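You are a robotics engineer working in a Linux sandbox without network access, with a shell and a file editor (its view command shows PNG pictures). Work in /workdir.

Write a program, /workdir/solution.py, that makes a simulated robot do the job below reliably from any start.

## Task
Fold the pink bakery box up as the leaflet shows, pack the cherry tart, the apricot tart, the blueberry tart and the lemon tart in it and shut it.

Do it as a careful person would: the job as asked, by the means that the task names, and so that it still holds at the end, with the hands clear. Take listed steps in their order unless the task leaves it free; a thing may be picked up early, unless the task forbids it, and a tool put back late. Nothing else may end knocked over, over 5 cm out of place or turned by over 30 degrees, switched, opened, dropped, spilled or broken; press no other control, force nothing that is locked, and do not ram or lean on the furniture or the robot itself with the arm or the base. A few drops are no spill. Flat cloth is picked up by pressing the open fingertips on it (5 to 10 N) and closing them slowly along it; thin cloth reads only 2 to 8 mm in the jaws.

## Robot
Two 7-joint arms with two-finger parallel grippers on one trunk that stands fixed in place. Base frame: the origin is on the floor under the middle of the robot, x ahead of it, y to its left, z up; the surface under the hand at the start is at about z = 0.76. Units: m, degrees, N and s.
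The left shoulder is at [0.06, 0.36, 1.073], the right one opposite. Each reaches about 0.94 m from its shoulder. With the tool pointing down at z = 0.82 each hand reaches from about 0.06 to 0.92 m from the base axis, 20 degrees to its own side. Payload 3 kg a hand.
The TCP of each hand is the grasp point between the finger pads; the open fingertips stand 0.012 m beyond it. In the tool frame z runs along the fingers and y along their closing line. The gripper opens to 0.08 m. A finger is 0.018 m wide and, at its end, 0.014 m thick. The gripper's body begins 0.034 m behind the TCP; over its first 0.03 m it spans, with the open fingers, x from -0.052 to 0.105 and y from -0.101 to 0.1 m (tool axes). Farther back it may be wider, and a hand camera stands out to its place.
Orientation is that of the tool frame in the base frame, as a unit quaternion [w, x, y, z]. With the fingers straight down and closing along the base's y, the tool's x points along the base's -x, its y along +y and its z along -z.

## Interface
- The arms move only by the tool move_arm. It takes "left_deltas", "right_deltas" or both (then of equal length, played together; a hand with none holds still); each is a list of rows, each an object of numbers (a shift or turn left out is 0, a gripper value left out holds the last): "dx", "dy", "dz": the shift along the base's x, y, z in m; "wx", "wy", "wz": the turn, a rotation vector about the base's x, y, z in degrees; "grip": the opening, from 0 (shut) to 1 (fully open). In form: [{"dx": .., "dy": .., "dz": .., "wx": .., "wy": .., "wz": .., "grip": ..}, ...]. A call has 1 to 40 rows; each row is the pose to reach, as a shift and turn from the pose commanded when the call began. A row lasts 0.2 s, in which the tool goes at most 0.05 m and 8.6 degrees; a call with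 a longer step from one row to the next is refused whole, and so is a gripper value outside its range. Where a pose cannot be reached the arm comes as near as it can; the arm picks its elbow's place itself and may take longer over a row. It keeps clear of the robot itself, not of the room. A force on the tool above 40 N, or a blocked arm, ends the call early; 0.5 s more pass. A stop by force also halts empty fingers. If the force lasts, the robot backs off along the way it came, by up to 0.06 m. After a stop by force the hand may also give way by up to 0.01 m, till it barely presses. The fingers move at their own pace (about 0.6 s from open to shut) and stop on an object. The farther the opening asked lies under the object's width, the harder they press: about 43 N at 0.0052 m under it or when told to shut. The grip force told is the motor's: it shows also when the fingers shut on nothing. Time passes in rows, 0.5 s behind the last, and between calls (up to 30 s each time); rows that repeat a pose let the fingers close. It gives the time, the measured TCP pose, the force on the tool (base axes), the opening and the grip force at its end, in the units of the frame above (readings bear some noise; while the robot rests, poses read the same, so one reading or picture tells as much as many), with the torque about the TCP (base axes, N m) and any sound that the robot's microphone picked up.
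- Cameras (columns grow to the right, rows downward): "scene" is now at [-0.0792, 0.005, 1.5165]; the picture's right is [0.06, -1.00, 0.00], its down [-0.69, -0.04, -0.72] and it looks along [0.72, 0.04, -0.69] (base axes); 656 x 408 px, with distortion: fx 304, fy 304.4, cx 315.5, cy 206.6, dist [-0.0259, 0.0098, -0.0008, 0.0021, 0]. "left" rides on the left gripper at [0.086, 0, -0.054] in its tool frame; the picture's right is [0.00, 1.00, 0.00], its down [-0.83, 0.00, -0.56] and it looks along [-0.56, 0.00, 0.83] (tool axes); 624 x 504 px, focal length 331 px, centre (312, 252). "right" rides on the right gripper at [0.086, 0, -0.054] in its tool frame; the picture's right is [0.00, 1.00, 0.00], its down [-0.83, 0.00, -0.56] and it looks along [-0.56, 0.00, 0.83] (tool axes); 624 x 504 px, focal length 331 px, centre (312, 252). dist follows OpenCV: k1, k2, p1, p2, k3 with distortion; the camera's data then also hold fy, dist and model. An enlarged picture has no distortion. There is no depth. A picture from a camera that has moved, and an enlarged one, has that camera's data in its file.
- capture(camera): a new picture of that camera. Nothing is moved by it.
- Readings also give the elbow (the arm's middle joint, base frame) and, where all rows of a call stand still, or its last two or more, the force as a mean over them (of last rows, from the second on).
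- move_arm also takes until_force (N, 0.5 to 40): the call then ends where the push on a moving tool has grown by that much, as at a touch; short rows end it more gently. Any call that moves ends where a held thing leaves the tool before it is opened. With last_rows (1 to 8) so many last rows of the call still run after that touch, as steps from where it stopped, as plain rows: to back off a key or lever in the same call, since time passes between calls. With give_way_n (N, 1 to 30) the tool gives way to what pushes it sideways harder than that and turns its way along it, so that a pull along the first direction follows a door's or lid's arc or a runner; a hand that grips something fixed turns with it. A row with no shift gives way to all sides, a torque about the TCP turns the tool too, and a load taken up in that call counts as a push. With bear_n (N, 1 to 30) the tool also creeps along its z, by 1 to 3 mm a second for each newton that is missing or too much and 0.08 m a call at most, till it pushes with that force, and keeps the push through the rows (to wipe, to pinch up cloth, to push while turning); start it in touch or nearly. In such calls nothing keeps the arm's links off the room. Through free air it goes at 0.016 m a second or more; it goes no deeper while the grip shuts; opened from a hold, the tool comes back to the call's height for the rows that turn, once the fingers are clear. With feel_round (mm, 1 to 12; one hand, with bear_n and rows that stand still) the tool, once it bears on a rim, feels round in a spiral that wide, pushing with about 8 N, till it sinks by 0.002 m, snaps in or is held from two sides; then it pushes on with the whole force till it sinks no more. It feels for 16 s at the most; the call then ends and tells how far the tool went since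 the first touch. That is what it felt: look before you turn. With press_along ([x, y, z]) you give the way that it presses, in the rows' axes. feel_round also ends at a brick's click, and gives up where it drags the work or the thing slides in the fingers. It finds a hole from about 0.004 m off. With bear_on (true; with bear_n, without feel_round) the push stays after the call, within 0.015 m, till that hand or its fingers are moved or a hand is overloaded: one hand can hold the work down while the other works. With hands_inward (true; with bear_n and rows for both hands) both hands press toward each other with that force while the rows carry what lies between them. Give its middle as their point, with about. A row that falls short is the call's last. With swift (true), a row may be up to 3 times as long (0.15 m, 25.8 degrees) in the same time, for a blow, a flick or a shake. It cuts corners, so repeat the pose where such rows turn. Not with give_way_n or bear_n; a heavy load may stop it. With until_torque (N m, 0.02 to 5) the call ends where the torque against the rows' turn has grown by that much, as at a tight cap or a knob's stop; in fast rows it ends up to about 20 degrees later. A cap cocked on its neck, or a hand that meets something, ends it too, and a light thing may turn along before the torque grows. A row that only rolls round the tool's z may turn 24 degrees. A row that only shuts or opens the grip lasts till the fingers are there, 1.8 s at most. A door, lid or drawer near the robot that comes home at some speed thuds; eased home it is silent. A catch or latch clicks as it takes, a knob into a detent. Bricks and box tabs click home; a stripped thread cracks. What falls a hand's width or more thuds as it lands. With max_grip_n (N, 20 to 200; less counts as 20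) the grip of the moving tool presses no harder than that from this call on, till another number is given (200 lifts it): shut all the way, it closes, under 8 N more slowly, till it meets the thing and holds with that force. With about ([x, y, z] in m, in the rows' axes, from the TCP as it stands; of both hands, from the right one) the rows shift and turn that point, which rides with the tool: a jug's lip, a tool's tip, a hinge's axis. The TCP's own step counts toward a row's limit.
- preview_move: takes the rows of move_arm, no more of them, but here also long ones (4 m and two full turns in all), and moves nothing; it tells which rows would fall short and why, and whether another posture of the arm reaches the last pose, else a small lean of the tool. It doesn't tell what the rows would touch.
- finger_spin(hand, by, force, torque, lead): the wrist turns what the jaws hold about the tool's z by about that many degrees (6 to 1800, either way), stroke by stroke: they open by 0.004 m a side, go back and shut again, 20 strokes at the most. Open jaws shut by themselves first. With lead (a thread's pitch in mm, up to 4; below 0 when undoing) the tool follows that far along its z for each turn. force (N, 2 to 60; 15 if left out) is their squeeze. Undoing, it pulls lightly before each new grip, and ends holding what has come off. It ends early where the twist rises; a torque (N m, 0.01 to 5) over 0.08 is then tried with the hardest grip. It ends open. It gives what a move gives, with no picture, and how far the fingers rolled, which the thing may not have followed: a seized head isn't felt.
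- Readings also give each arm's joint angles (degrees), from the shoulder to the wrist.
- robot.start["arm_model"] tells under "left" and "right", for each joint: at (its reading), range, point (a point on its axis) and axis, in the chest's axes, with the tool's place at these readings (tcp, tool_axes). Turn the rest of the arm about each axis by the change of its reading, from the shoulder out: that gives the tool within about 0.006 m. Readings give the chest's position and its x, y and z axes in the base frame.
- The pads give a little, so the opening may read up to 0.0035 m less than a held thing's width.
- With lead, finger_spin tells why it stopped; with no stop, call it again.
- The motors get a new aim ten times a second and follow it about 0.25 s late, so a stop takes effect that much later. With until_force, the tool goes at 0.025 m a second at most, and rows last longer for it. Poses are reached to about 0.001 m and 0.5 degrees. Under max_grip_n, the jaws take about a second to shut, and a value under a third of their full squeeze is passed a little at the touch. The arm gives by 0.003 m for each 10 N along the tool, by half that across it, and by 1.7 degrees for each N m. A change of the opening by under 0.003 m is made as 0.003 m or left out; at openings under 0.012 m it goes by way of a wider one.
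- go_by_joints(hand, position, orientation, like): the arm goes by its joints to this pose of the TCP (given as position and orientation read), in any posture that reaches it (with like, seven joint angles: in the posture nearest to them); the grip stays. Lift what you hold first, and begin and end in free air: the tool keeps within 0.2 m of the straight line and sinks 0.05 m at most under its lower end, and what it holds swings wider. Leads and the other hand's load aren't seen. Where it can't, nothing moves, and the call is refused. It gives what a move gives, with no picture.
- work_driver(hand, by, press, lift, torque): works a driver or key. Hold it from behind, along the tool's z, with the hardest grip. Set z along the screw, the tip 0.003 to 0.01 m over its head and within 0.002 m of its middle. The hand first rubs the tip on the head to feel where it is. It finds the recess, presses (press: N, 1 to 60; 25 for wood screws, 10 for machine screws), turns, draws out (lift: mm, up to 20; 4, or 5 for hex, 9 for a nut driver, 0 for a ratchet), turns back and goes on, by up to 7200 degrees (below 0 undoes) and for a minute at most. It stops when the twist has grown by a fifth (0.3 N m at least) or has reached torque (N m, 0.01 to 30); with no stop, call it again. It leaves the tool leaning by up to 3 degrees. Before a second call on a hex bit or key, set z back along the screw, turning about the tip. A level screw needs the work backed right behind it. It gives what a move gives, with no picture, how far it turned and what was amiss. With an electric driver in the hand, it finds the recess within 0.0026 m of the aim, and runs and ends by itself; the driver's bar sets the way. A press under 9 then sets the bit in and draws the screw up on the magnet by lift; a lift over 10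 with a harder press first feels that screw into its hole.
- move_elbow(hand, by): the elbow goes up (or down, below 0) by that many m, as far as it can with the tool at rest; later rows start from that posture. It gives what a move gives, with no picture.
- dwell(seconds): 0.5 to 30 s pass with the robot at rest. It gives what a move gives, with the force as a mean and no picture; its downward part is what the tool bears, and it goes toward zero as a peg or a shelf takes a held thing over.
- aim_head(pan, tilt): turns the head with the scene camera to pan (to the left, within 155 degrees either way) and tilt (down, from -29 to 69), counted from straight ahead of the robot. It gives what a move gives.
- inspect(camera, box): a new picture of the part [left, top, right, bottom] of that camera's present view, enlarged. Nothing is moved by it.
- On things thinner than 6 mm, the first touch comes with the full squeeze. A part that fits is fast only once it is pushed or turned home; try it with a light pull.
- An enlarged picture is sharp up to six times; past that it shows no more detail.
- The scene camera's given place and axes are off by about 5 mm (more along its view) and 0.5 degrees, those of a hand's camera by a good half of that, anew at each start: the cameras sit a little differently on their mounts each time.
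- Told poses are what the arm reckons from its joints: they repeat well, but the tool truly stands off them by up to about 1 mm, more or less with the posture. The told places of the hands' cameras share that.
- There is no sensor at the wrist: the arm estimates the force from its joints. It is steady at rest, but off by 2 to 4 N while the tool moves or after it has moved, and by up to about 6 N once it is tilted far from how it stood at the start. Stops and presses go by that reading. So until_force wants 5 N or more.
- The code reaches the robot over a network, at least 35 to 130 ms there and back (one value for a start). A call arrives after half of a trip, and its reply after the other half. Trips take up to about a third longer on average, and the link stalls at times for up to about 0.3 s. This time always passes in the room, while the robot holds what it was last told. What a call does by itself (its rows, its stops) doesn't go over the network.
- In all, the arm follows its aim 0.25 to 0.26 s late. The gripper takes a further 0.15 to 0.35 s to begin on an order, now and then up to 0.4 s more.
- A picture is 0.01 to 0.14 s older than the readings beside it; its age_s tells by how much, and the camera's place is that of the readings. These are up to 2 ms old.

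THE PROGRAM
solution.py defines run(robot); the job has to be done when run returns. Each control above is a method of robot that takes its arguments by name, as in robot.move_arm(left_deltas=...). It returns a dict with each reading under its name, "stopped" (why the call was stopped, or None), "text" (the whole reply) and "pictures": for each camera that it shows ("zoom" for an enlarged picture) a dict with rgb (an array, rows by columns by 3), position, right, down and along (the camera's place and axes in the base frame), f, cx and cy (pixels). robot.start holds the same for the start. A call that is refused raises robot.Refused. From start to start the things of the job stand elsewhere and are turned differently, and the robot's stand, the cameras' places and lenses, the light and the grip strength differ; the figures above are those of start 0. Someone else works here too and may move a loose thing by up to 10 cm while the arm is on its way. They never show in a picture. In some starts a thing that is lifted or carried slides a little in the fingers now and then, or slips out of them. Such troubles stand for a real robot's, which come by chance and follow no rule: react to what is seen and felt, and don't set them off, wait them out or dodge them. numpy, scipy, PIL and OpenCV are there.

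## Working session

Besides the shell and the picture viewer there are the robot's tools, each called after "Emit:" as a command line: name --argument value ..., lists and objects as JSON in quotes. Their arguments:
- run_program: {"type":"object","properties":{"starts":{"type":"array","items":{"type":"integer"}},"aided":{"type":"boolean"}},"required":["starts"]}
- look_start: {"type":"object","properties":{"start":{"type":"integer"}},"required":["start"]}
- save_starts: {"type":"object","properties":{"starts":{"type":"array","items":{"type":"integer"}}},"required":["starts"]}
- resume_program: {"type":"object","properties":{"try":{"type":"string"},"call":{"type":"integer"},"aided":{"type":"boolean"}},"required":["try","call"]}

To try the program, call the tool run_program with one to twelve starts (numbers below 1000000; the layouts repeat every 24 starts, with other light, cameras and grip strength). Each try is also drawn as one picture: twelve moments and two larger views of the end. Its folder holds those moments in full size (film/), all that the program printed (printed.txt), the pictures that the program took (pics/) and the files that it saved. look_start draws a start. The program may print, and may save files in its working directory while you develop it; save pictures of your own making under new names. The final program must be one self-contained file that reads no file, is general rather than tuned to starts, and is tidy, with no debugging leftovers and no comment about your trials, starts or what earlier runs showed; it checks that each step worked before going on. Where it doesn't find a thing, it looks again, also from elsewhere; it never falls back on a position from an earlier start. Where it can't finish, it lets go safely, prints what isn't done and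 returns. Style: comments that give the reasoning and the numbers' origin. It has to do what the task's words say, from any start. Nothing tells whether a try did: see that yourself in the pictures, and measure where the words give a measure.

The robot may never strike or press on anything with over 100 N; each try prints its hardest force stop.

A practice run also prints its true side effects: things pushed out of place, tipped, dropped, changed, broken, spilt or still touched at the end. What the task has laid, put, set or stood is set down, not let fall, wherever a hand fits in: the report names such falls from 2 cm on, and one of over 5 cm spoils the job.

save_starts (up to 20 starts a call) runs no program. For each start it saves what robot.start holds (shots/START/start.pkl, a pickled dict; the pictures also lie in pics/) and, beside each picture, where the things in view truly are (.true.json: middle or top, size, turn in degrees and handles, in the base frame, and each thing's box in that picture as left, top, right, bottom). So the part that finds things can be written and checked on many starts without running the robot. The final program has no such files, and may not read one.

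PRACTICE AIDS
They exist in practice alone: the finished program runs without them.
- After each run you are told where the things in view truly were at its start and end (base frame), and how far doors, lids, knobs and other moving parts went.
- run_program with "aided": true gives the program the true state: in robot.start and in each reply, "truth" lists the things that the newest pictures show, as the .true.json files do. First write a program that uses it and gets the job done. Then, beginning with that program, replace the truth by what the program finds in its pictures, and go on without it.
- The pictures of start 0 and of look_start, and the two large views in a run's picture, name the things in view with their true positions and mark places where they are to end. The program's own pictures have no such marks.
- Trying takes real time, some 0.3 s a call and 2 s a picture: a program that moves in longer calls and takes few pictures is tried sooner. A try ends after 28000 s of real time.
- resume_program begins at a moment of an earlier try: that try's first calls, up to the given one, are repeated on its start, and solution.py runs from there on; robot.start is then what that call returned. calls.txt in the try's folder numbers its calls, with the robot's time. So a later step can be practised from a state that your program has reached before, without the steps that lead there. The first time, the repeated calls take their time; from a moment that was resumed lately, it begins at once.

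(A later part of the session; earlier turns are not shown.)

```bash
cd /workdir && echo ------- && cat lib.py && echo ------- && cat prim.py
```

```text
-------
import numpy as np, pickle
from scipy.spatial.transform import Rotation as Rot
np.set_printoptions(precision=4,suppress=True,linewidth=200)
def q2R(q): return Rot.from_quat([q[1],q[2],q[3],q[0]]).as_matrix()
def R2q(R):
    q=Rot.from_matrix(R).as_quat(); return [float(q[3]),float(q[0]),float(q[1]),float(q[2])]
DOWN=np.diag([-1.,1,-1])
def rv(*v): return Rot.from_rotvec(np.radians(np.array(v,float).ravel())).as_matrix()
def V(*a): return np.array(a,float)
KEYS='dx dy dz wx wy wz'.split()
class B:
    def __init__(s,robot):
        s.r=robot; s.last=robot.start; s.T={}; s.upd(robot.start); s.cmd={}
        if 'left_position' not in s.last: s.last=robot.dwell(seconds=0.5)
        for h in('left','right'): s.cmd[h]=s.pose(h)
    def upd(s,r):
        t=r.get('truth')
        if t:
            for x in (t['things'] if isinstance(t,dict) else t): s.T[x['name'].replace('pink bakery box','').strip() or 'box']=x
    def pose(s,h): return np.array(s.last[h+'_position']), q2R(s.last[h+'_orientation'])
    def rows(s,h,way,step=0.04,turn=8):
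        p0,R0=s.cmd[h]; pp,Rp=p0,R0; rows=[]
        for w in way:
            p,R=np.array(w[0],float),w[1]; g=w[2] if len(w)>2 else None
            d=Rot.from_matrix(R@Rp.T).as_rotvec()
            n=int(max(1,np.ceil(np.linalg.norm(p-pp)/step-1e-6),np.ceil(np.degrees(np.linalg.norm(d))/turn-1e-6)))
            for i in range(1,n+1):
                rows.append((pp+(p-pp)*i/n,Rot.from_rotvec(d*i/n).as_matrix()@Rp,g))
            pp,Rp=p,R
        return rows
    def path(s,h,way,step=0.04,turn=8,**kw):
        rows=s.rows(h,way,step,turn)
        while rows:
            p0,R0=s.cmd[h]; k=0; out=[]
            for p,R,g in rows[:40]:
                w=np.degrees(Rot.from_matrix(R@R0.T).as_rotvec())
                if np.linalg.norm(w)>170: break
                r=dict(zip(KEYS,map(float,np.r_[p-p0,w])))
                if g is not None: r['grip']=float(g)
                out.append(r)
            s.last=s.r.move_arm(**{h+'_deltas':out},**kw); s.upd(s.last)
            s.cmd[h]=rows[len(out)-1][:2]; rows=rows[len(out):]
            extra=[l for l in s.last['text'].split('\n') if not l.startswith(('t:','left_','right_','chest','head','left joints','right joints','truth'))]
            extra=[l[:150] for l in extra if 'by as much as was asked' not in l and not l.startswith('stops so far')]
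            if extra: print('   >>',extra)
            if s.last['stopped'] or 'out of reach' in s.last['text'] or 'bear_n' in kw or 'give_way_n' in kw:
                s.cmd[h]=s.pose(h)
                if s.last['stopped']: break
        return s.last
    def go(s,h,p,R=None,grip=None,**kw): return s.path(h,[(p,s.cmd[h][1] if R is None else R,grip)],**kw)
    def rel(s,h,d,grip=None,**kw): return s.go(h,s.cmd[h][0]+np.array(d),None,grip,**kw)
    def joints(s,h,p,R,like=None):
        kw={} if like is None else {'like':[float(x) for x in like]}
        s.last=s.r.go_by_joints(hand=h,position=[float(x) for x in p],orientation=R2q(R),**kw); s.cmd[h]=(np.array(p,float),R)
        if s.last['stopped']: print('joints stopped',s.last['stopped']); s.cmd[h]=s.pose(h)
    def show(s,h,tag=''):
        r=s.last; print(tag,h,'t',r['t'],'p',r[h+'_position'],'F',r[h+'_force'],'M',r[h+'_torque'],'op',r[h+'_opening'],r[h+'_grasp_force'],'q',[round(x) for x in r[h+'_joint angles']])
    def state(s,tag='',size=0.2,ctr=None):
        if ctr is None: ctr=s.T['box']['centre']
        if not hasattr(s,'sc'): s.sc=s.r.capture(camera='scene')['pictures']['scene']
        c=s.sc; d=np.array(ctr)+V(0,0,0.03)-c['position']; z=d@c['along']; x=c['cx']+c['f']*(d@c['right'])/z; y=c['cy']+c['f']*(d@c['down'])/z; w=c['f']*size/z
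        r=s.r.inspect(camera='scene',box=[int(x-w),int(y-w*.62),int(x+w),int(y+w*.62)]); old=s.T; s.T={}; s.upd(r); new=s.T; s.T={**old,**new}
        ab=lambda k:''.join(w[0] for w in k.split()) if ' ' in k else k
        print(tag,'|',(new['box']['centre'],new['box']['yaw'],new['box']['tilt']) if 'box' in new else None,' '.join(f"{ab(k)}={v['now']:.0f}" for k,v in sorted(new.items()) if 'now' in v and 'measure' not in k))
def frame(z,y):
    z=np.array(z,float); z/=np.linalg.norm(z); y=np.array(y,float); y-=z*(y@z); y/=np.linalg.norm(y); return np.column_stack([np.cross(y,z),y,z])
def boxframe(b):
    t=b.T['box']; return V(*t['centre'][:2],0.7613),rv(0,0,t['yaw'])
def peek(b,h,tag='',names=None):
    r=b.r.capture(camera=h); old=b.T; b.T={}; b.upd(r); new=b.T; b.T={**old,**new}
    ab=lambda k:''.join(w[0] for w in k.split()) if ' ' in k else k
    print(tag,'|',(new['box']['centre'],new['box']['yaw'],new['box']['tilt']) if 'box' in new else None,' '.join(f"{ab(k)}={v['now']:.0f}" for k,v in sorted(new.items()) if 'now' in v and 'measure' not in k and abs(v['now'])>0.5))
def prev(b,h,way):
    p0,R0=b.cmd[h]; rows=[dict(zip(KEYS,map(float,np.r_[w[0]-p0,np.degrees(Rot.from_matrix(w[1]@R0.T).as_rotvec())]))) for w in way]
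    return b.r.preview_move(**{h+'_deltas':rows})
Z=V(0,0,1)
-------
def rd(x,n=3): return np.round(np.array(x,float),n).tolist()
class Job:
    def __init__(s,robot):
        s.b=B(robot); s.r=robot
    def look(s,tag='',h='right'):
        b=s.b; r=s.r.capture(camera=h); old=b.T; b.T={}; b.upd(r); new=b.T; b.T={**old,**new}
        ab=lambda k:''.join(w[0] for w in k.split()) if ' ' in k else k
        if 'box' in new: s.fix()
        print(tag,'|',(rd(s.C[:2]),round(s.yaw,1),new['box']['tilt']) if 'box' in new else None,' '.join(f"{ab(k)}={v['now']:.0f}" for k,v in sorted(new.items()) if 'now' in v and 'measure' not in k and abs(v['now'])>0.5),'F',b.last['right_force'],b.last['left_force'],'t',b.last['t'])
    def fix(s):
        t=s.b.T['box']; s.C=V(*t['centre'][:2],0.7613); s.yaw=t['yaw']; s.Rb=rv(0,0,s.yaw)
    def W(s,u,v,w=0): return s.C+s.Rb@V(u,v,w)
    def hold(s,u,v,az=0,lean=28,grip=1,N=25,h='left'):
        b=s.b; R=s.Rb@rv(0,0,az)@rv(-lean,0,0)@rv(0,0,-90)@DOWN
        p=s.W(u,v,0.0015+0.012*np.cos(np.radians(lean))+0.009*np.sin(np.radians(lean)))-V(*(R[:,2]*0.012)[:2],0)
        b.path(h,[(p+V(0,0,0.09)-R[:,2]*0.03,R,grip),(p+V(0,0,0.03),R),(p+V(0,0,0.018),R),(p+V(0,0,0.012),R)])
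        b.rel(h,[0,0,-0.025],until_force=6)
        b.rel(h,[0,0,-0.004],bear_n=N,bear_on=True,press_along=[0,0,-1])
    def unhold(s,h='left',back=0.1):
        b=s.b; b.rel(h,[0,0,0.025],step=0.008); b.cmd[h]=b.pose(h); p,R=b.cmd[h]; b.go(h,p+V(0,0,0.05)-R[:,2]*back)
    def park(s,h='left'):
        sg=1 if h=='left' else -1
        s.b.go(h,[0.5,sg*0.3,1.0],rv(0,0,-sg*60)@DOWN); s.b.cmd[h]=s.b.pose(h)
    def lift(s,H,o,L,R,rises=(0.022,0.030),h='right',N=10,r1=None):
        b=s.b; p=H+o*(L+0.0135+0.006)+V(0,0,0.0103)
        b.path(h,[(p+V(0,0,0.07),R,0),(p+V(0,0,0.03),R)])
        for k,rise in enumerate(rises):
            b.path(h,[(p+V(0,0,0.016),R),(p+V(0,0,0.008),R)]); b.cmd[h]=b.pose(h); b.go(h,p-V(0,0,0.001),R,until_force=5); z0=b.pose(h)[0][2]
            b.rel(h,-o*0.016,until_force=6); e=(b.pose(h)[0]-H)@o-L-0.0135
            if k==0: H=H+o*e
            b.rel(h,[0,0,0.0002],bear_n=N,press_along=list(-o))
            b.rel(h,[0,0,rise],step=0.001 if rise<0.04 else 0.002,bear_n=N,press_along=list(-o))
            d=(b.pose(h)[0]-H)@o-0.0135+0.0015; th=np.degrees(np.arccos(np.clip((d-0.001)/L,-1,1)))
            s.look(f'z0 {z0:.4f} edge {e:.4f} th {th:.0f}',h)
            if k<len(rises)-1: b.rel(h,o*0.012,step=0.006); b.cmd[h]=b.pose(h); b.go(h,V(*p[:2],b.cmd[h][0][2]))
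        return H,th,L*np.sin(np.radians(th))-0.001-(b.pose(h)[0][2]-0.012-H[2])
    def over(s,H,o,L,R,top,t0=50,d0=0.002,back=70,h='right'):
        b=s.b
        def Q(t):
            a=np.radians(t); d=np.cos(a)*o+np.sin(a)*Z; n=np.sin(a)*o-np.cos(a)*Z
            if t<=90: K=H+L*d+0.0015*n-Z*np.interp(t,[t0,90],[d0,0.009])
            else: K=H+(L-0.009)*d+0.0015*n
            return K+0.0135*o+0.012*Z,R
        b.path(h,[Q(t) for t in np.arange(t0+5,top,5)]+[Q(top)]*2); s.look('top',h)
        b.path(h,[Q(t) for t in np.arange(top,back,-10)]+[Q(back)]); b.rel(h,o*0.015+Z*0.04); b.cmd[h]=b.pose(h); s.look('free',h)
    def turnto(s,h,p,yaw,g=None):
        b=s.b; R=b.cmd[h][1]; y0=np.degrees(np.arctan2(-R[1,0],-R[0,0])); q7=b.last[h+'_joint angles'][6]
        y0+=360*np.round((5-q7-y0)/360); p0=b.cmd[h][0]; n=int(abs(yaw-y0)//90)+1
        b.path(h,[(p0+(p-p0)*k/n,rv(0,0,y0+(yaw-y0)*k/n)@DOWN,g) for k in range(1,n+1)],turn=8 if n<2 else 8.5)
    def ear2(s,sg,ep,top=140,back=75):
        b=s.b; z=0.026+0.012; dr=sg*ep; y0=-90*dr+s.yaw; G=s.W(sg*0.0915,ep*0.0733,z)
        P=lambda t:(G+rv(0,0,dr*t)@s.Rb[:,1]*ep*0.04,rv(0,0,y0+dr*t)@DOWN)
        p,R=P(0); o=s.Rb[:,0]*sg*0.012
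        s.turnto('right',p+o+Z*0.06,y0,0.8); b.go('right',p+o,step=0.02)
        b.path('right',[(p+o*(1-k),R,0.8*(1-k)) for k in (0.25,0.5,0.75,1,1)]); op=b.last['right_opening']
        b.path('right',[P(t) for t in np.linspace(0,top,19)]+[P(top)]); s.look(f'ear {op}')
        b.path('right',[P(t) for t in np.linspace(top,back,9)]+[(*P(back),0.4)]*2+[(P(back)[0]+Z*0.06,P(back)[1])]); s.look('free')
    def pinchfold(s,H,o,L,top=122,back=62,shift=V(0,0,0)):
        b=s.b; ax=np.cross(o,Z); R0=frame(-o*np.cos(np.radians(30))-ax*np.sin(np.radians(30)),-Z)
        P=lambda t,r=L-0.011:(H+rv(ax*t)@(o*r),rv(ax*t)@R0)
        b.go('right',[0.45,H[1]-0.05,0.95],DOWN,0.3)
        b.joints('right',P(0,0.12)[0],R0,[60,52,-20,135,-105,75,90])
        b.path('right',[P(0,0.08),P(0)],step=0.02)
        b.path('right',[(*P(0),0)]*2); print('grip',b.last['right_opening'])
        b.path('right',[P(t) for t in np.linspace(0,top,26)]+[P(top)]); s.look('top')
        b.path('right',[P(t) for t in np.linspace(top,back,12)])
        H=H+shift; b.path('right',[P(back)],step=0.01)
        b.path('right',[(*P(back),0.3)]*2)
        b.path('right',[P(back,0.14)],step=0.02); s.look('free')
    def ear(s,sg,ep,th=70):
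        b=s.b; R=s.Rb@rv(0,0,90)@DOWN; z=0.028+0.012
        def at(u,v,g): # pusher centre, u measured inward from the side's hinge, v outward from the ear's hinge
            return s.W(sg*(0.0915-u+g/2+0.007),ep*(0.0733+v),z),R,g/0.08
        g=0.07; out=0.05*np.cos(np.radians(th))
        p=at(-out-0.018,0.04,g)
        b.path('right',[(p[0]+Z*0.05,R,p[2]),p])
        way=[at(0.04*np.sin(a)-0.010*np.cos(a),0.04*np.cos(a)+0.010*np.sin(a),g) for a in np.radians(np.arange(0,121,10))]
        b.path('right',way,step=0.01); s.look('ear120')
        q=s.W(sg*0.0905,ep*(0.0733-0.028),z)
        b.path('right',[(way[-1][0]*(1-k)+q*k,R,(1-k)*g/0.08) for k in np.linspace(0,1,8)[1:]]+[(q,R,0)]); print('op',b.last['right_opening']); s.look('shut')
        b.path('right',[(q,R,0.8),(q+Z*0.06,R)]); s.look('ear')
    def holdwall(s,v=0.04,lean=20,N=15,h='left',sg=-1):
        b=s.b; R=s.Rb@rv(-lean,0,0)@rv(0,0,-90)@DOWN; p=s.W(sg*0.0915,v,0.036); o=s.Rb[:,0]*sg*0.012
        b.path(h,[(p+o+Z*0.08,R,0.8)]); b.cmd[h]=b.pose(h); b.go(h,p+o,R,step=0.02)
        b.path(h,[(p+o*(1-k),R,0.8*(1-k)) for k in (0.25,0.5,0.75,1,1)]); print('wall',b.last[h+'_opening'])
        b.rel(h,[0,0,-0.002],bear_n=N,bear_on=True,press_along=[0,0,-1])
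    def roll(s,u=0.03,t0=10,dbg=True):
        b=s.b; R=s.Rb@DOWN; g=0.036
        def at(v,z,g): return s.W(u,v-g/2,z+0.012),R,g/0.08   # v: pad of the inner finger, z: tips
        def tip(t):
            a=np.radians(t); return at(-0.0765-0.107*np.cos(a)-0.0015*np.sin(a)-0.0135,0.107*np.sin(a)-0.012,g)
        def top(t):
            a=np.radians(t); return at(-0.0765-0.047*np.cos(a)-0.0015*np.sin(a)-0.0135,0.0512+0.047*np.sin(a)-0.0015*np.cos(a),g)
        def down(t):
            a=np.radians(t); r=np.interp(t,[0,70],[0.027,0.038]); v=-0.0697+r*np.cos(a)+0.0015*np.sin(a)
            return at(v,0.0512-r*np.sin(a)+0.0015*np.cos(a),v+0.0785)
        p=tip(t0)[0]-s.Rb[:,1]*0.015
        b.path('right',[(p+Z*0.06,R,g/0.08),(p,R)],step=0.02)
        for way in([tip(t) for t in range(t0,41,3)],[tip(t) for t in range(45,61,5)],[tip(t) for t in range(65,91,5)],[top(t) for t in range(95,121,5)],[top(t) for t in range(125,151,5)],[top(t) for t in range(155,181,5)],
            [down(t) for t in range(5,31,5)],[down(t) for t in range(35,61,5)],[down(t) for t in range(65,91,5)],[(*down(90)[:2],0)]*3):
            b.path('right',way); s.look(b.last['right_opening'])
            if b.last['stopped']: break
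        b.path('right',[(*b.cmd['right'],0.5)]*2); s.look('open'); b.rel('right',[0,0,0.08]); s.look('up')
    def liftfront(s,u=-0.05,N=7):
        b=s.b; h='right'; R=s.Rb@DOWN; o=-s.Rb[:,1]; H=s.W(u,-0.0765); L=0.113; ax=np.cross(Z,o)
        p=H+o*(L+0.0135+0.006)+V(0,0,0.0103)
        b.path(h,[(p+V(0,0,0.07),R,0),(p+V(0,0,0.03),R),(p+V(0,0,0.016),R),(p+V(0,0,0.008),R)]); b.cmd[h]=b.pose(h); b.go(h,p-V(0,0,0.001),R,until_force=5)
        b.rel(h,-o*0.016,until_force=6); print('edge',(b.pose(h)[0]-H)@o-L-0.0135)
        b.rel(h,[0,0,0.0002],bear_n=N,press_along=list(-o))
        k=o*0.0135+Z*0.012
        def P(z):
            Q=rv(ax*np.interp(z,[0,0.01,0.02,0.04,0.075],[0,12,22,36,50]))
            return z*Z-o*(L-np.sqrt(L*L-z*z))*1.1+Q@k,Q@R
        for z0,z1,dip in((0,0.025,0),(0.025,0.05,15),(0.05,0.075,30)):
            K=b.cmd[h][0]-P(z0)[0]
            b.path(h,[(K+P(z)[0],P(z)[1]) for z in np.linspace(z0,z1,18)[1:]],bear_n=N,press_along=list(-o*np.cos(np.radians(dip))-Z*np.sin(np.radians(dip)))); s.look(z1)
        b.rel(h,o*0.05,step=0.01); b.cmd[h]=b.pose(h); b.go(h,b.cmd[h][0],R); s.look('free')
    def frontpinch(s,top=70,back=33,shift=V(0,0,0),psi=15):
        b=s.b; U,Vv=s.Rb[:,0],s.Rb[:,1]; H=s.W(0,-0.0765); ax=-U
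        zt=U*np.cos(np.radians(psi))+Vv*np.sin(np.radians(psi)); R0=frame(zt,-Z); p0=-U*0.076-Vv*0.052-zt*0.012
        P=lambda t,d=0:(H+rv(ax*t)@(p0-zt*d),rv(ax*t)@R0)
        b.go('right',[0.45,H[1]-0.05,0.95],DOWN,0.3)
        b.joints('right',P(0,0.08)[0],R0,[40,52,-20,135,-105,75,90]); b.show('right')
        b.path('right',[P(0,0.04),P(0)],step=0.02)
        b.path('right',[(*P(0),0)]*2); print('grip',b.last['right_opening'])
        b.path('right',[P(t) for t in np.linspace(0,top,15)]+[P(top)]); s.look('top')
        b.path('right',[P(t) for t in np.linspace(top,back,6)])
        H=H+shift; b.path('right',[P(back)],step=0.01)
        b.path('right',[(*P(back),0.2)]*2)
        b.path('right',[P(back,0.08)],step=0.02); s.look('free')
```

```bash
cd /workdir && cat ex/e12.py && echo ------- && cat ex/e13.py && echo ------ && cat mk.sh pr.sh && echo ----- && cat kin.py && echo ---- && cat vis.py && ls runs | tail -5 && ls
```

```text
def run(robot):
    j=Job(robot); b=j.b; j.fix(); W=j.W
    b.go('right',W(0,0,0.03),j.Rb@DOWN,0)
    b.rel('right',[0,0,-0.03],until_force=6); b.rel('right',[0,0,-0.005])
    b.rel("right",[-0.065,-0.03,0],step=0.01)
    b.rel('right',[0,0,0.08]); b.cmd['right']=b.pose('right'); j.look('dragged')
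    RR=j.Rb@rv(0,0,90)@DOWN
    b.go('right',W(0.15,-0.06,0.10),RR,0)
    j.hold(-0.015,0.04,45); b.show('left')
    H=W(0.0915,-0.055); o=j.Rb[:,0]
    j.lift(H,o,0.051,RR); j.over(H,o,0.051,RR,140)
    j.unhold(); j.park(); j.look()
    j.pinchfold(W(-0.0915,0),-j.Rb[:,0],0.051)
    b.joints('right',W(-0.05,-0.05,0.16),j.Rb@rv(0,0,90)@DOWN,[0,40,10,100,-10,30,-70]); j.look()
    j.hold(0.01,0.22,0); b.show('left')
    j.ear(1,-1); j.ear(-1,-1,62)
    j.unhold(back=0.02); j.look(); j.hold(0.01,0.235,0)
    j.ear(1,1); j.ear(-1,1,62)
    j.unhold(back=0.02); j.look()
-------
def run(robot):
    j=Job(robot); b=j.b; j.look(); W=j.W
    RR=j.Rb@rv(0,0,90)@DOWN
    H=W(0.0915,-0.055); o=j.Rb[:,0]
    H,th,d0=j.lift(H,o,0.051,RR); j.over(H,o,0.051,RR,140,th,d0)
    j.unhold(); j.park(); j.look()
    j.pinchfold(W(-0.0915,0),-j.Rb[:,0],0.051,shift=V(-0.015,0,0))
    b.joints('right',W(-0.05,-0.05,0.16),j.Rb@rv(0,0,90)@DOWN,[0,40,10,100,-10,30,-70]); j.look()
    j.hold(0.01,0.285,0)
    j.ear2(1,-1); j.ear2(-1,-1); j.ear2(-1,1); j.ear2(1,1)
    j.turnto('right',W(0,-0.18,0.12),j.yaw); j.unhold(back=0.02); j.park(); j.look()
    j.frontpinch(shift=V(0.045,0,0))
    b.joints('right',W(-0.0,-0.2,0.16),j.Rb@DOWN,[0,40,10,100,-10,30,10]); j.look()
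    j.holdwall(); j.look()
    j.roll(u=0.02,t0=28)
------
#!/bin/sh
cat /workdir/lib.py /workdir/prim.py "$@" > /workdir/solution.py
#!/bin/sh
d=$(ls -d /workdir/runs/* | tail -1); echo $d; grep -v '^truly' $d/printed.txt | head -${1:-200}
-----
import numpy as np, pickle
from scipy.spatial.transform import Rotation as Rot
def rv(v): return Rot.from_rotvec(np.radians(v)).as_matrix()
DOWN=np.diag([-1.,1,-1])
class Arm:
    def __init__(s,start,h):
        m=start['arm_model'][h]; s.at=np.radians(m['at']); s.lo,s.hi=np.radians(m['range']).T
        s.pt=np.array(m['point'])+np.array(start['chest position']); s.ax=np.array(m['axis']); s.ax/=np.linalg.norm(s.ax,axis=1)[:,None]
        s.tcp=np.array(m['tcp'])+np.array(start['chest position']); s.R=Rot.from_matrix(np.array(m['tool_axes']).T).as_matrix()
        s.K=[np.array([[0,-a[2],a[1]],[a[2],0,-a[0]],[-a[1],a[0],0]]) for a in s.ax]; s.K2=[k@k for k in s.K]
    def fk(s,q):
        R=np.eye(3); t=np.zeros(3); P=np.empty((7,3)); A=np.empty((7,3))
        for i in range(7):
            P[i]=R@s.pt[i]+t; A[i]=R@s.ax[i]; d=q[i]-s.at[i]
            Ri=np.eye(3)+np.sin(d)*s.K[i]+(1-np.cos(d))*s.K2[i]
            t=t+R@(s.pt[i]-Ri@s.pt[i]); R=R@Ri
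        return R@s.tcp+t,R@s.R,P,A
    def ik(s,p,R,q,it=60,margin=0.05,ref=None):
        q=q.copy()
        for _ in range(it):
            p0,R0,P,A=s.fk(q); E=R@R0.T
            w=Rot.from_matrix(E).as_rotvec()
            e=np.r_[p-p0,0.3*w]
            if np.abs(e).max()<2e-4 and ref is None: break
            J=np.vstack([np.cross(A,p0-P).T,0.3*A.T])
            free=np.ones(7,bool)
            for _ in range(2):
                Jf=J*free; Ji=Jf.T@np.linalg.inv(Jf@Jf.T+3e-4*np.eye(6)); dq=Ji@e
                if ref is not None: dq+= (np.eye(7)-Ji@Jf)@((ref-q)*free)*0.2
                bad=((q+dq>s.hi-margin)&(dq>0))|((q+dq<s.lo+margin)&(dq<0))
                if not (bad&((q>s.hi-margin-1e-6)|(q<s.lo+margin+1e-6))).any(): break
                free&=~bad
            dq*=min(1,0.4/np.abs(dq).max()); q=np.clip(q+dq,s.lo+margin,s.hi-margin)
        p0,R0,P,A=s.fk(q)
        return q,np.linalg.norm(p-p0)+0.3*np.linalg.norm(Rot.from_matrix(R@R0.T).as_rotvec())
if __name__=='__main__':
    st=pickle.load(open('shots/0/start.pkl','rb')); a=Arm(st,'right'); l=Arm(st,'left')
    print(a.fk(np.radians([13.6, 46.0, 4.2, 46.7, 7.7, 119.8, 19.1]))[:2])
    # left arm reach at the table for tilts
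    for tilt in (0,20,40,55):
        out=[]
        for x in (0.55,0.6,0.65,0.7,0.75):
            y=0.1
            while True:
                d=np.array([x-0.06,y-0.36,0]); az=np.degrees(np.arctan2(d[1],d[0]))
                q,e=l.ik(np.array([x,y,0.775]),rv([0,0,az])@rv([0,-tilt,0])@DOWN,np.radians([-az,60,0,70,0,50,0]),it=100)
                if e>1e-3: break
                y-=0.01
            out.append(round(y+0.01,2))
        print(tilt,out)
----
import json,numpy as np,cv2
from PIL import Image
def load(f):
    c=json.load(open(f[:-4]+'.json')); c['rgb']=np.array(Image.open(f).convert('RGB'))
    for k in('position','right','down','along'): c[k]=np.array(c[k])
    return c
def project(c,P):
    d=np.asarray(P)-c['position']; z=d@c['along']; x=d@c['right']/z; y=d@c['down']/z
    if c.get('dist') is not None:
        k1,k2,p1,p2,k3=c['dist']; r2=x*x+y*y; g=1+k1*r2+k2*r2**2+k3*r2**3
        x,y=x*g+2*p1*x*y+p2*(r2+2*x*x),y*g+p1*(r2+2*y*y)+2*p2*x*y
    return np.stack([c['cx']+c['f']*x,c['cy']+c.get('fy',c['f'])*y],-1)
def ortho(c,ctr,yaw,xr,yr,res,z=0.763):
    a=np.radians(yaw); u=np.arange(xr[0],xr[1],res); v=np.arange(yr[0],yr[1],res)
    U,V=np.meshgrid(u,v,indexing='ij')
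    P=np.stack([ctr[0]+np.cos(a)*U-np.sin(a)*V,ctr[1]+np.sin(a)*U+np.cos(a)*V,0*U+z],-1)
    px=project(c,P).astype(np.float32)
    return cv2.remap(c['rgb'],px[...,0],px[...,1],cv2.INTER_CUBIC)
020_start0
021_start0
022_start0
023_start0
024_start0
ex
feas.py
kin.py
lib.py
lib0.py
mk.sh
mont.py
pics
pr.sh
prim.py
runs
shots
solution.py
start0
t.py
vis.py
```

```bash
cd /workdir && ls pics start0 start0/pics runs/024_start0 runs/024_start0/pics | head -100; cat runs/024_start0/calls.txt | tail -40 | cut -c1-150; cat feas.py
```

```text
pics:
a.png
b.png
m0.png
m1.png

runs/024_start0:
calls.txt
film
film.png
pics
printed.txt
solution.py

runs/024_start0/pics:
016_right.json
016_right.png
025_right.json
025_right.png
035_right.json
035_right.png
038_right.json
038_right.png
041_right.json
041_right.png
047_right.json
047_right.png
055_right.json
055_right.png
061_right.json
061_right.png
063_right.json
063_right.png
074_right.json
074_right.png
077_right.json
077_right.png
084_right.json
084_right.png
086_right.json
086_right.png
093_right.json
093_right.png
095_right.json
095_right.png
101_right.json
101_right.png
104_right.json
104_right.png
110_right.json
110_right.png
117_right.json
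117_right.png
123_right.json
123_right.png
125_right.json
125_right.png
131_right.json
131_right.png
134_right.json
134_right.png
136_right.json
136_right.png
138_right.json
138_right.png

start0:
pics

start0/pics:
000_left.json
000_left.png
000_right.json
000_right.png
000_scene.json
000_scene.png
70 135.5 s capture
71 140.9 s move_arm
72 141.1 s capture
73 144.5 s move_arm
74 145.8 s move_arm
75 147.4 s move_arm
76 152.0 s move_arm
77 152.2 s capture
78 157.5 s move_arm
79 157.6 s capture
80 159.6 s move_arm
81 161.1 s move_arm
82 162.1 s move_arm
83 164.3 s move_arm
84 164.5 s capture
85 166.2 s move_arm
86 170.7 s go_by_joints
87 172.2 s move_arm
88 173.7 s move_arm
89 177.5 s move_arm
90 177.7 s capture
91 179.5 s move_arm
92 181.1 s move_arm
93 182.6 s move_arm
94 184.1 s move_arm
95 184.3 s capture
96 186.6 s go_by_joints
97 186.8 s capture
98 190.2 s move_arm
99 192.0 s move_arm
100 193.8 s move_arm
101 194.6 s move_arm
102 194.7 s capture
103 195.8 s move_arm
104 196.8 s move_arm
105 197.0 s capture
106 198.4 s move_arm
107 198.5 s capture
108 199.6 s move_arm
109 199.7 s capture
from kin import *
st=pickle.load(open('/workdir/shots/0/start.pkl','rb')); ARM={h:Arm(st,h) for h in('left','right')}
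def frame(z,y):
    z=np.array(z,float); z/=np.linalg.norm(z); y=np.array(y,float); y-=z*(y@z); y/=np.linalg.norm(y); return np.column_stack([np.cross(y,z),y,z])
def follow(h,poses,n=12,seed=0):
    a=ARM[h]; rng=np.random.default_rng(seed); out=[]
    for k in range(n):
        q=rng.uniform(np.radians([-60,0,-90,30,-160,0,-200]),np.radians([60,90,90,150,160,170,110]))
        qs=[]
        for p,R in poses:
            q,e=a.ik(p,R,q,it=40 if qs else 100)
            if e>2e-3 or (qs and np.abs(q-qs[-1]).max()>0.7): break
            qs.append(q)
        if qs: 
            Q=np.array(qs); out.append((len(qs),round(np.degrees(min((Q-a.lo).min(),(a.hi-Q).min()))),np.degrees(Q[0]).round().tolist(),np.degrees(Q[-1]).round().tolist()))
    return sorted(out,reverse=True)
if __name__=='__main__':
    H=np.array([0.57,-0.22,0.7613])
    for phi in(-50,-25,0,25,50):
      for sg in(1,-1):
        R0=frame([np.cos(np.radians(phi)),np.sin(np.radians(phi)),0],[0,0,sg])
        poses=[(H+rv([0,t,0])@np.array([-0.04,0,0]),rv([0,t,0])@R0) for t in range(0,121,10)]
        print(phi,sg,follow('right',poses)[:2])
```

View /workdir/start0/pics/000_scene.png

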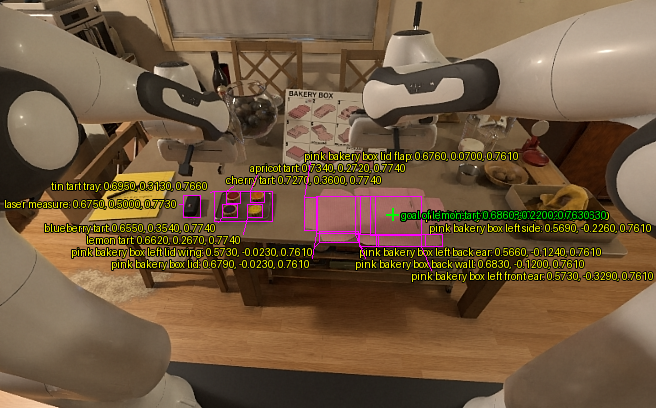

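View /workdir/runs/024_start0/film.png

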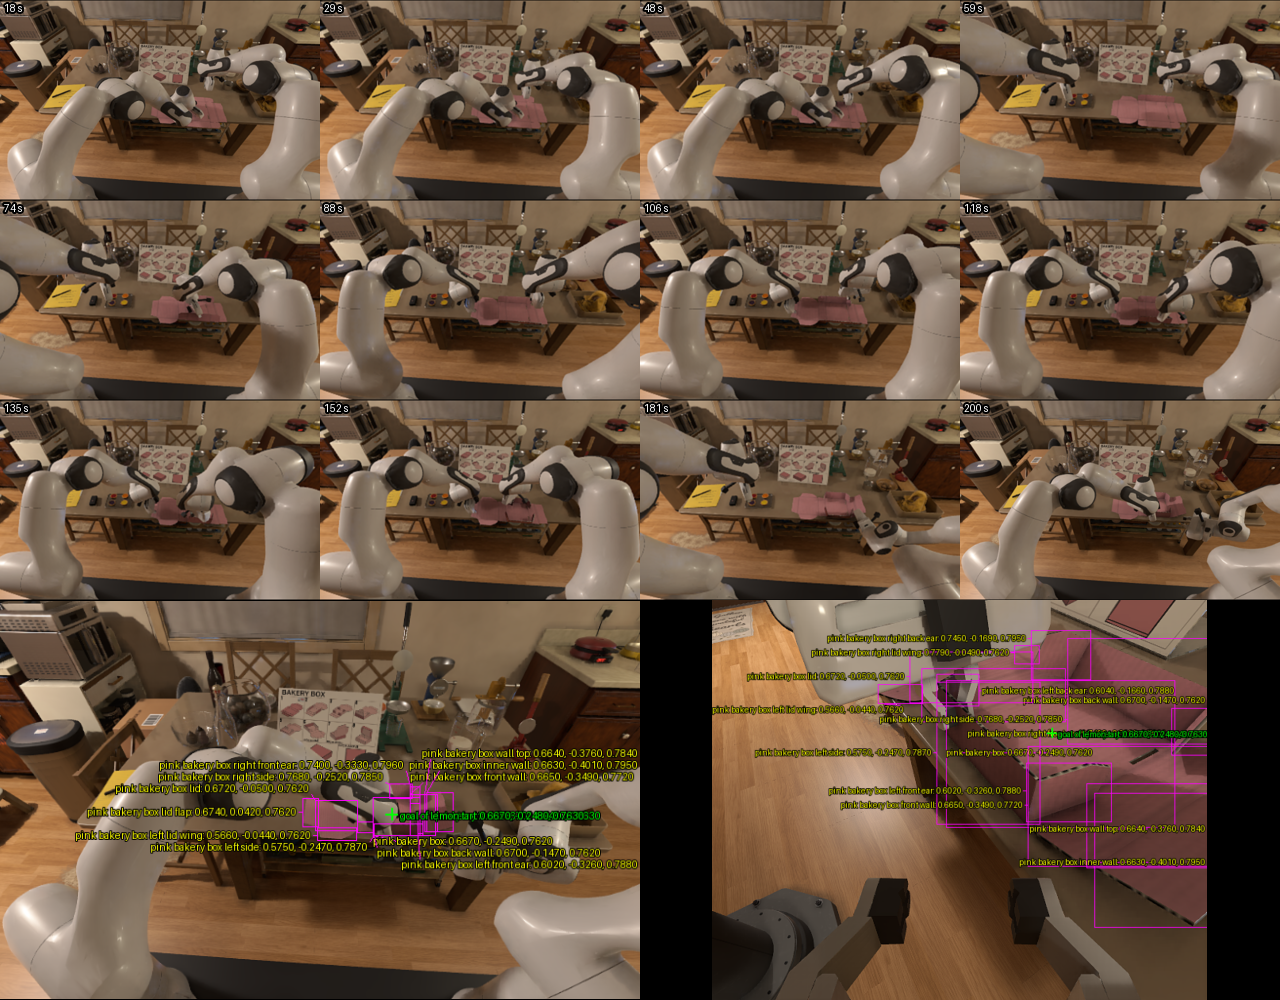

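```bash
cd /workdir && cat runs/024_start0/printed.txt | cut -c1-260 | tail -40; ls runs/001*/pics runs/002*/pics; head -c 1500 shots/0/*scene*.true.json 2>/dev/null || ls shots/0 shots/0/*
```

```text
 | ([0.632, -0.248], -2.0, 0)  F [0.6, -0.6, 2.9] [-5.0, 1.6, 16.1] t 18.5
z0 0.7717 edge -0.0003 th 31 | ([0.632, -0.249], -2.0, 0) rs=28 F [8.2, -0.2, 1.5] [-6.1, 1.8, 23.4] t 29.4
z0 0.7718 edge -0.0010 th 44 | ([0.632, -0.25], -2.0, 0) rs=45 F [4.6, 0.6, -0.4] [-5.2, 0.9, 23.5] t 42.9
top | ([0.632, -0.25], -2.0, 0) rbe=-1 rfe=-1 rs=135 F [2.6, 0.0, 7.1] [-3.1, -0.5, 24.2] t 47.9
free | ([0.632, -0.25], -2.0, 0) rbe=-1 rfe=-1 rs=71 F [0.7, 0.0, 2.7] [-3.7, 0.0, 24.5] t 51.3
 | ([0.632, -0.248], -2.0, 0) rbe=-1 rfe=-1 rs=71 F [1.2, 0.8, 1.8] [-0.7, -0.9, 1.9] t 58.6
grip 0.0029
top | ([0.633, -0.247], -2.0, 0) ls=121 rbe=-1 rfe=-1 rs=70 F [0.0, 0.8, 4.9] [-0.9, -1.5, 1.1] t 73.9
free | ([0.617, -0.248], -2.0, 0) ls=62 rbe=-1 rfe=-1 rs=70 F [1.1, -0.6, 2.7] [0.0, -0.8, 1.0] t 81.0
 | ([0.617, -0.248], -2.0, 0) ls=62 rbe=-1 rfe=-1 rs=70 F [-1.1, 2.9, 1.4] [0.5, -0.3, 1.1] t 84.0
ear 0.0029 | ([0.617, -0.248], -2.0, 0) ls=62 rbe=-1 rfe=140 rs=90 F [0.7, -0.6, 1.6] [-7.0, -0.7, 25.0] t 99.8
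free | ([0.618, -0.248], -2.0, 0) ls=62 rbe=-1 rfe=73 rs=71 F [-0.9, 0.7, 3.9] [-6.1, -0.8, 24.1] t 105.9
ear 0.0029 | ([0.619, -0.248], -2.0, 0) lfe=140 ls=91 rbe=-1 rfe=73 rs=71 F [-0.4, -3.1, 4.4] [-3.4, -1.6, 24.2] t 117.8
free | ([0.619, -0.248], -2.0, 0) lfe=73 ls=63 rbe=-1 rfe=73 rs=71 F [2.0, 0.2, 1.1] [-3.8, -1.4, 24.9] t 123.4
ear 0.0029 | ([0.618, -0.248], -2.0, 0) lbe=140 lfe=73 ls=90 rbe=-1 rfe=73 rs=71 F [2.7, -2.5, 2.4] [-3.8, -0.6, 25.1] t 135.2
free | ([0.617, -0.248], -2.0, 0) lbe=74 lfe=73 ls=63 rbe=-1 rfe=73 rs=71 F [3.0, -0.2, 4.1] [-5.8, 0.8, 26.5] t 140.9
ear 0.0029 | ([0.619, -0.249], -2.0, 0) lbe=74 lfe=73 ls=63 rbe=140 rfe=73 rs=90 F [1.4, -3.2, 3.2] [-3.4, -0.1, 24.9] t 152.0
free | ([0.619, -0.249], -2.0, 0) lbe=74 lfe=73 ls=63 rbe=73 rfe=73 rs=71 F [-0.2, 1.7, 2.7] [-2.9, -0.2, 24.4] t 157.5
 | ([0.619, -0.248], -2.0, 0) lbe=74 lfe=73 ls=63 rbe=73 rfe=73 rs=71 F [1.2, -0.1, 2.2] [0.0, -1.4, 1.9] t 164.3
 right t 170.7 p [0.4497, -0.395, 0.7616] F [0.0, -0.2, 3.7] M [-0.32, 0.41, -0.45] op 0.0238 0.0 q [-99, 72, 40, 150, 108, 56, 50]
grip 0.0027
top | ([0.619, -0.245], -2.0, 1) fw=66 lbe=73 lfe=81 ls=62 rbe=73 rfe=79 rs=68 wt=4 F [-0.9, -3.7, 3.5] [0.1, -1.3, 1.1] t 177.5
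free | ([0.664, -0.249], -2.0, 0) fw=30 lbe=73 lfe=73 ls=62 rfe=73 rs=68 wt=1 F [0.0, -2.5, 4.4] [-0.5, -0.3, -0.1] t 184.1
joints stopped stopped (right hand): the force on the tool passed its limit at 77 N (the readings are from after the stop); the commanded pose is now the measured one
 | ([0.664, -0.249], -2.0, 0) fw=30 lbe=73 lfe=73 ls=62 rbe=73 rfe=73 rs=68 wt=1 F [-3.6, -2.0, 4.2] [0.3, -1.9, 0.1] t 186.6
wall 0.0029
 | ([0.666, -0.249], -2.0, 0) fw=24 lbe=73 lfe=82 ls=89 rbe=73 rfe=73 rs=68 wt=1 F [-1.4, -2.0, 1.5] [-4.2, 2.5, 13.2] t 194.6
   >> ['stopped in row 3 (right hand): the force on the tool passed its limit at 40 N (the readings are from after the stop); the commanded pose is now the me']
   >> ['stopped in row 3 (right hand): the force on the tool passed its limit at 46 N (the readings are from after the stop); the commanded pose is now the me']
0.0356 | ([0.667, -0.249], -1.0, 0) fw=24 lbe=73 lfe=81 ls=88 rbe=73 rfe=73 rs=68 wt=1 F [-2.8, -1.4, 1.5] [-1.4, -1.6, 0.1] t 196.8
open | ([0.667, -0.249], -1.0, 0) fw=24 lbe=73 lfe=81 ls=89 rbe=73 rfe=73 rs=68 wt=1 F [0.6, 0.1, 2.5] [-1.6, -2.0, 0.6] t 198.4
up | ([0.667, -0.249], -1.0, 0) fw=24 lbe=73 lfe=80 ls=88 rbe=73 rfe=73 rs=68 wt=1 F [1.6, 1.7, 1.2] [1.0, -1.0, 0.9] t 199.6
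shots/0/start.pkl

shots/0:
pics
start.pkl

shots/0/pics:
000_left.json
000_left.png
000_left.true.json
000_right.json
000_right.png
000_right.true.json
000_scene.json
000_scene.png
000_scene.true.jsonls: cannot access 'runs/001*/pics': No such file or directory
ls: cannot access 'runs/002*/pics': No such file or directory
```

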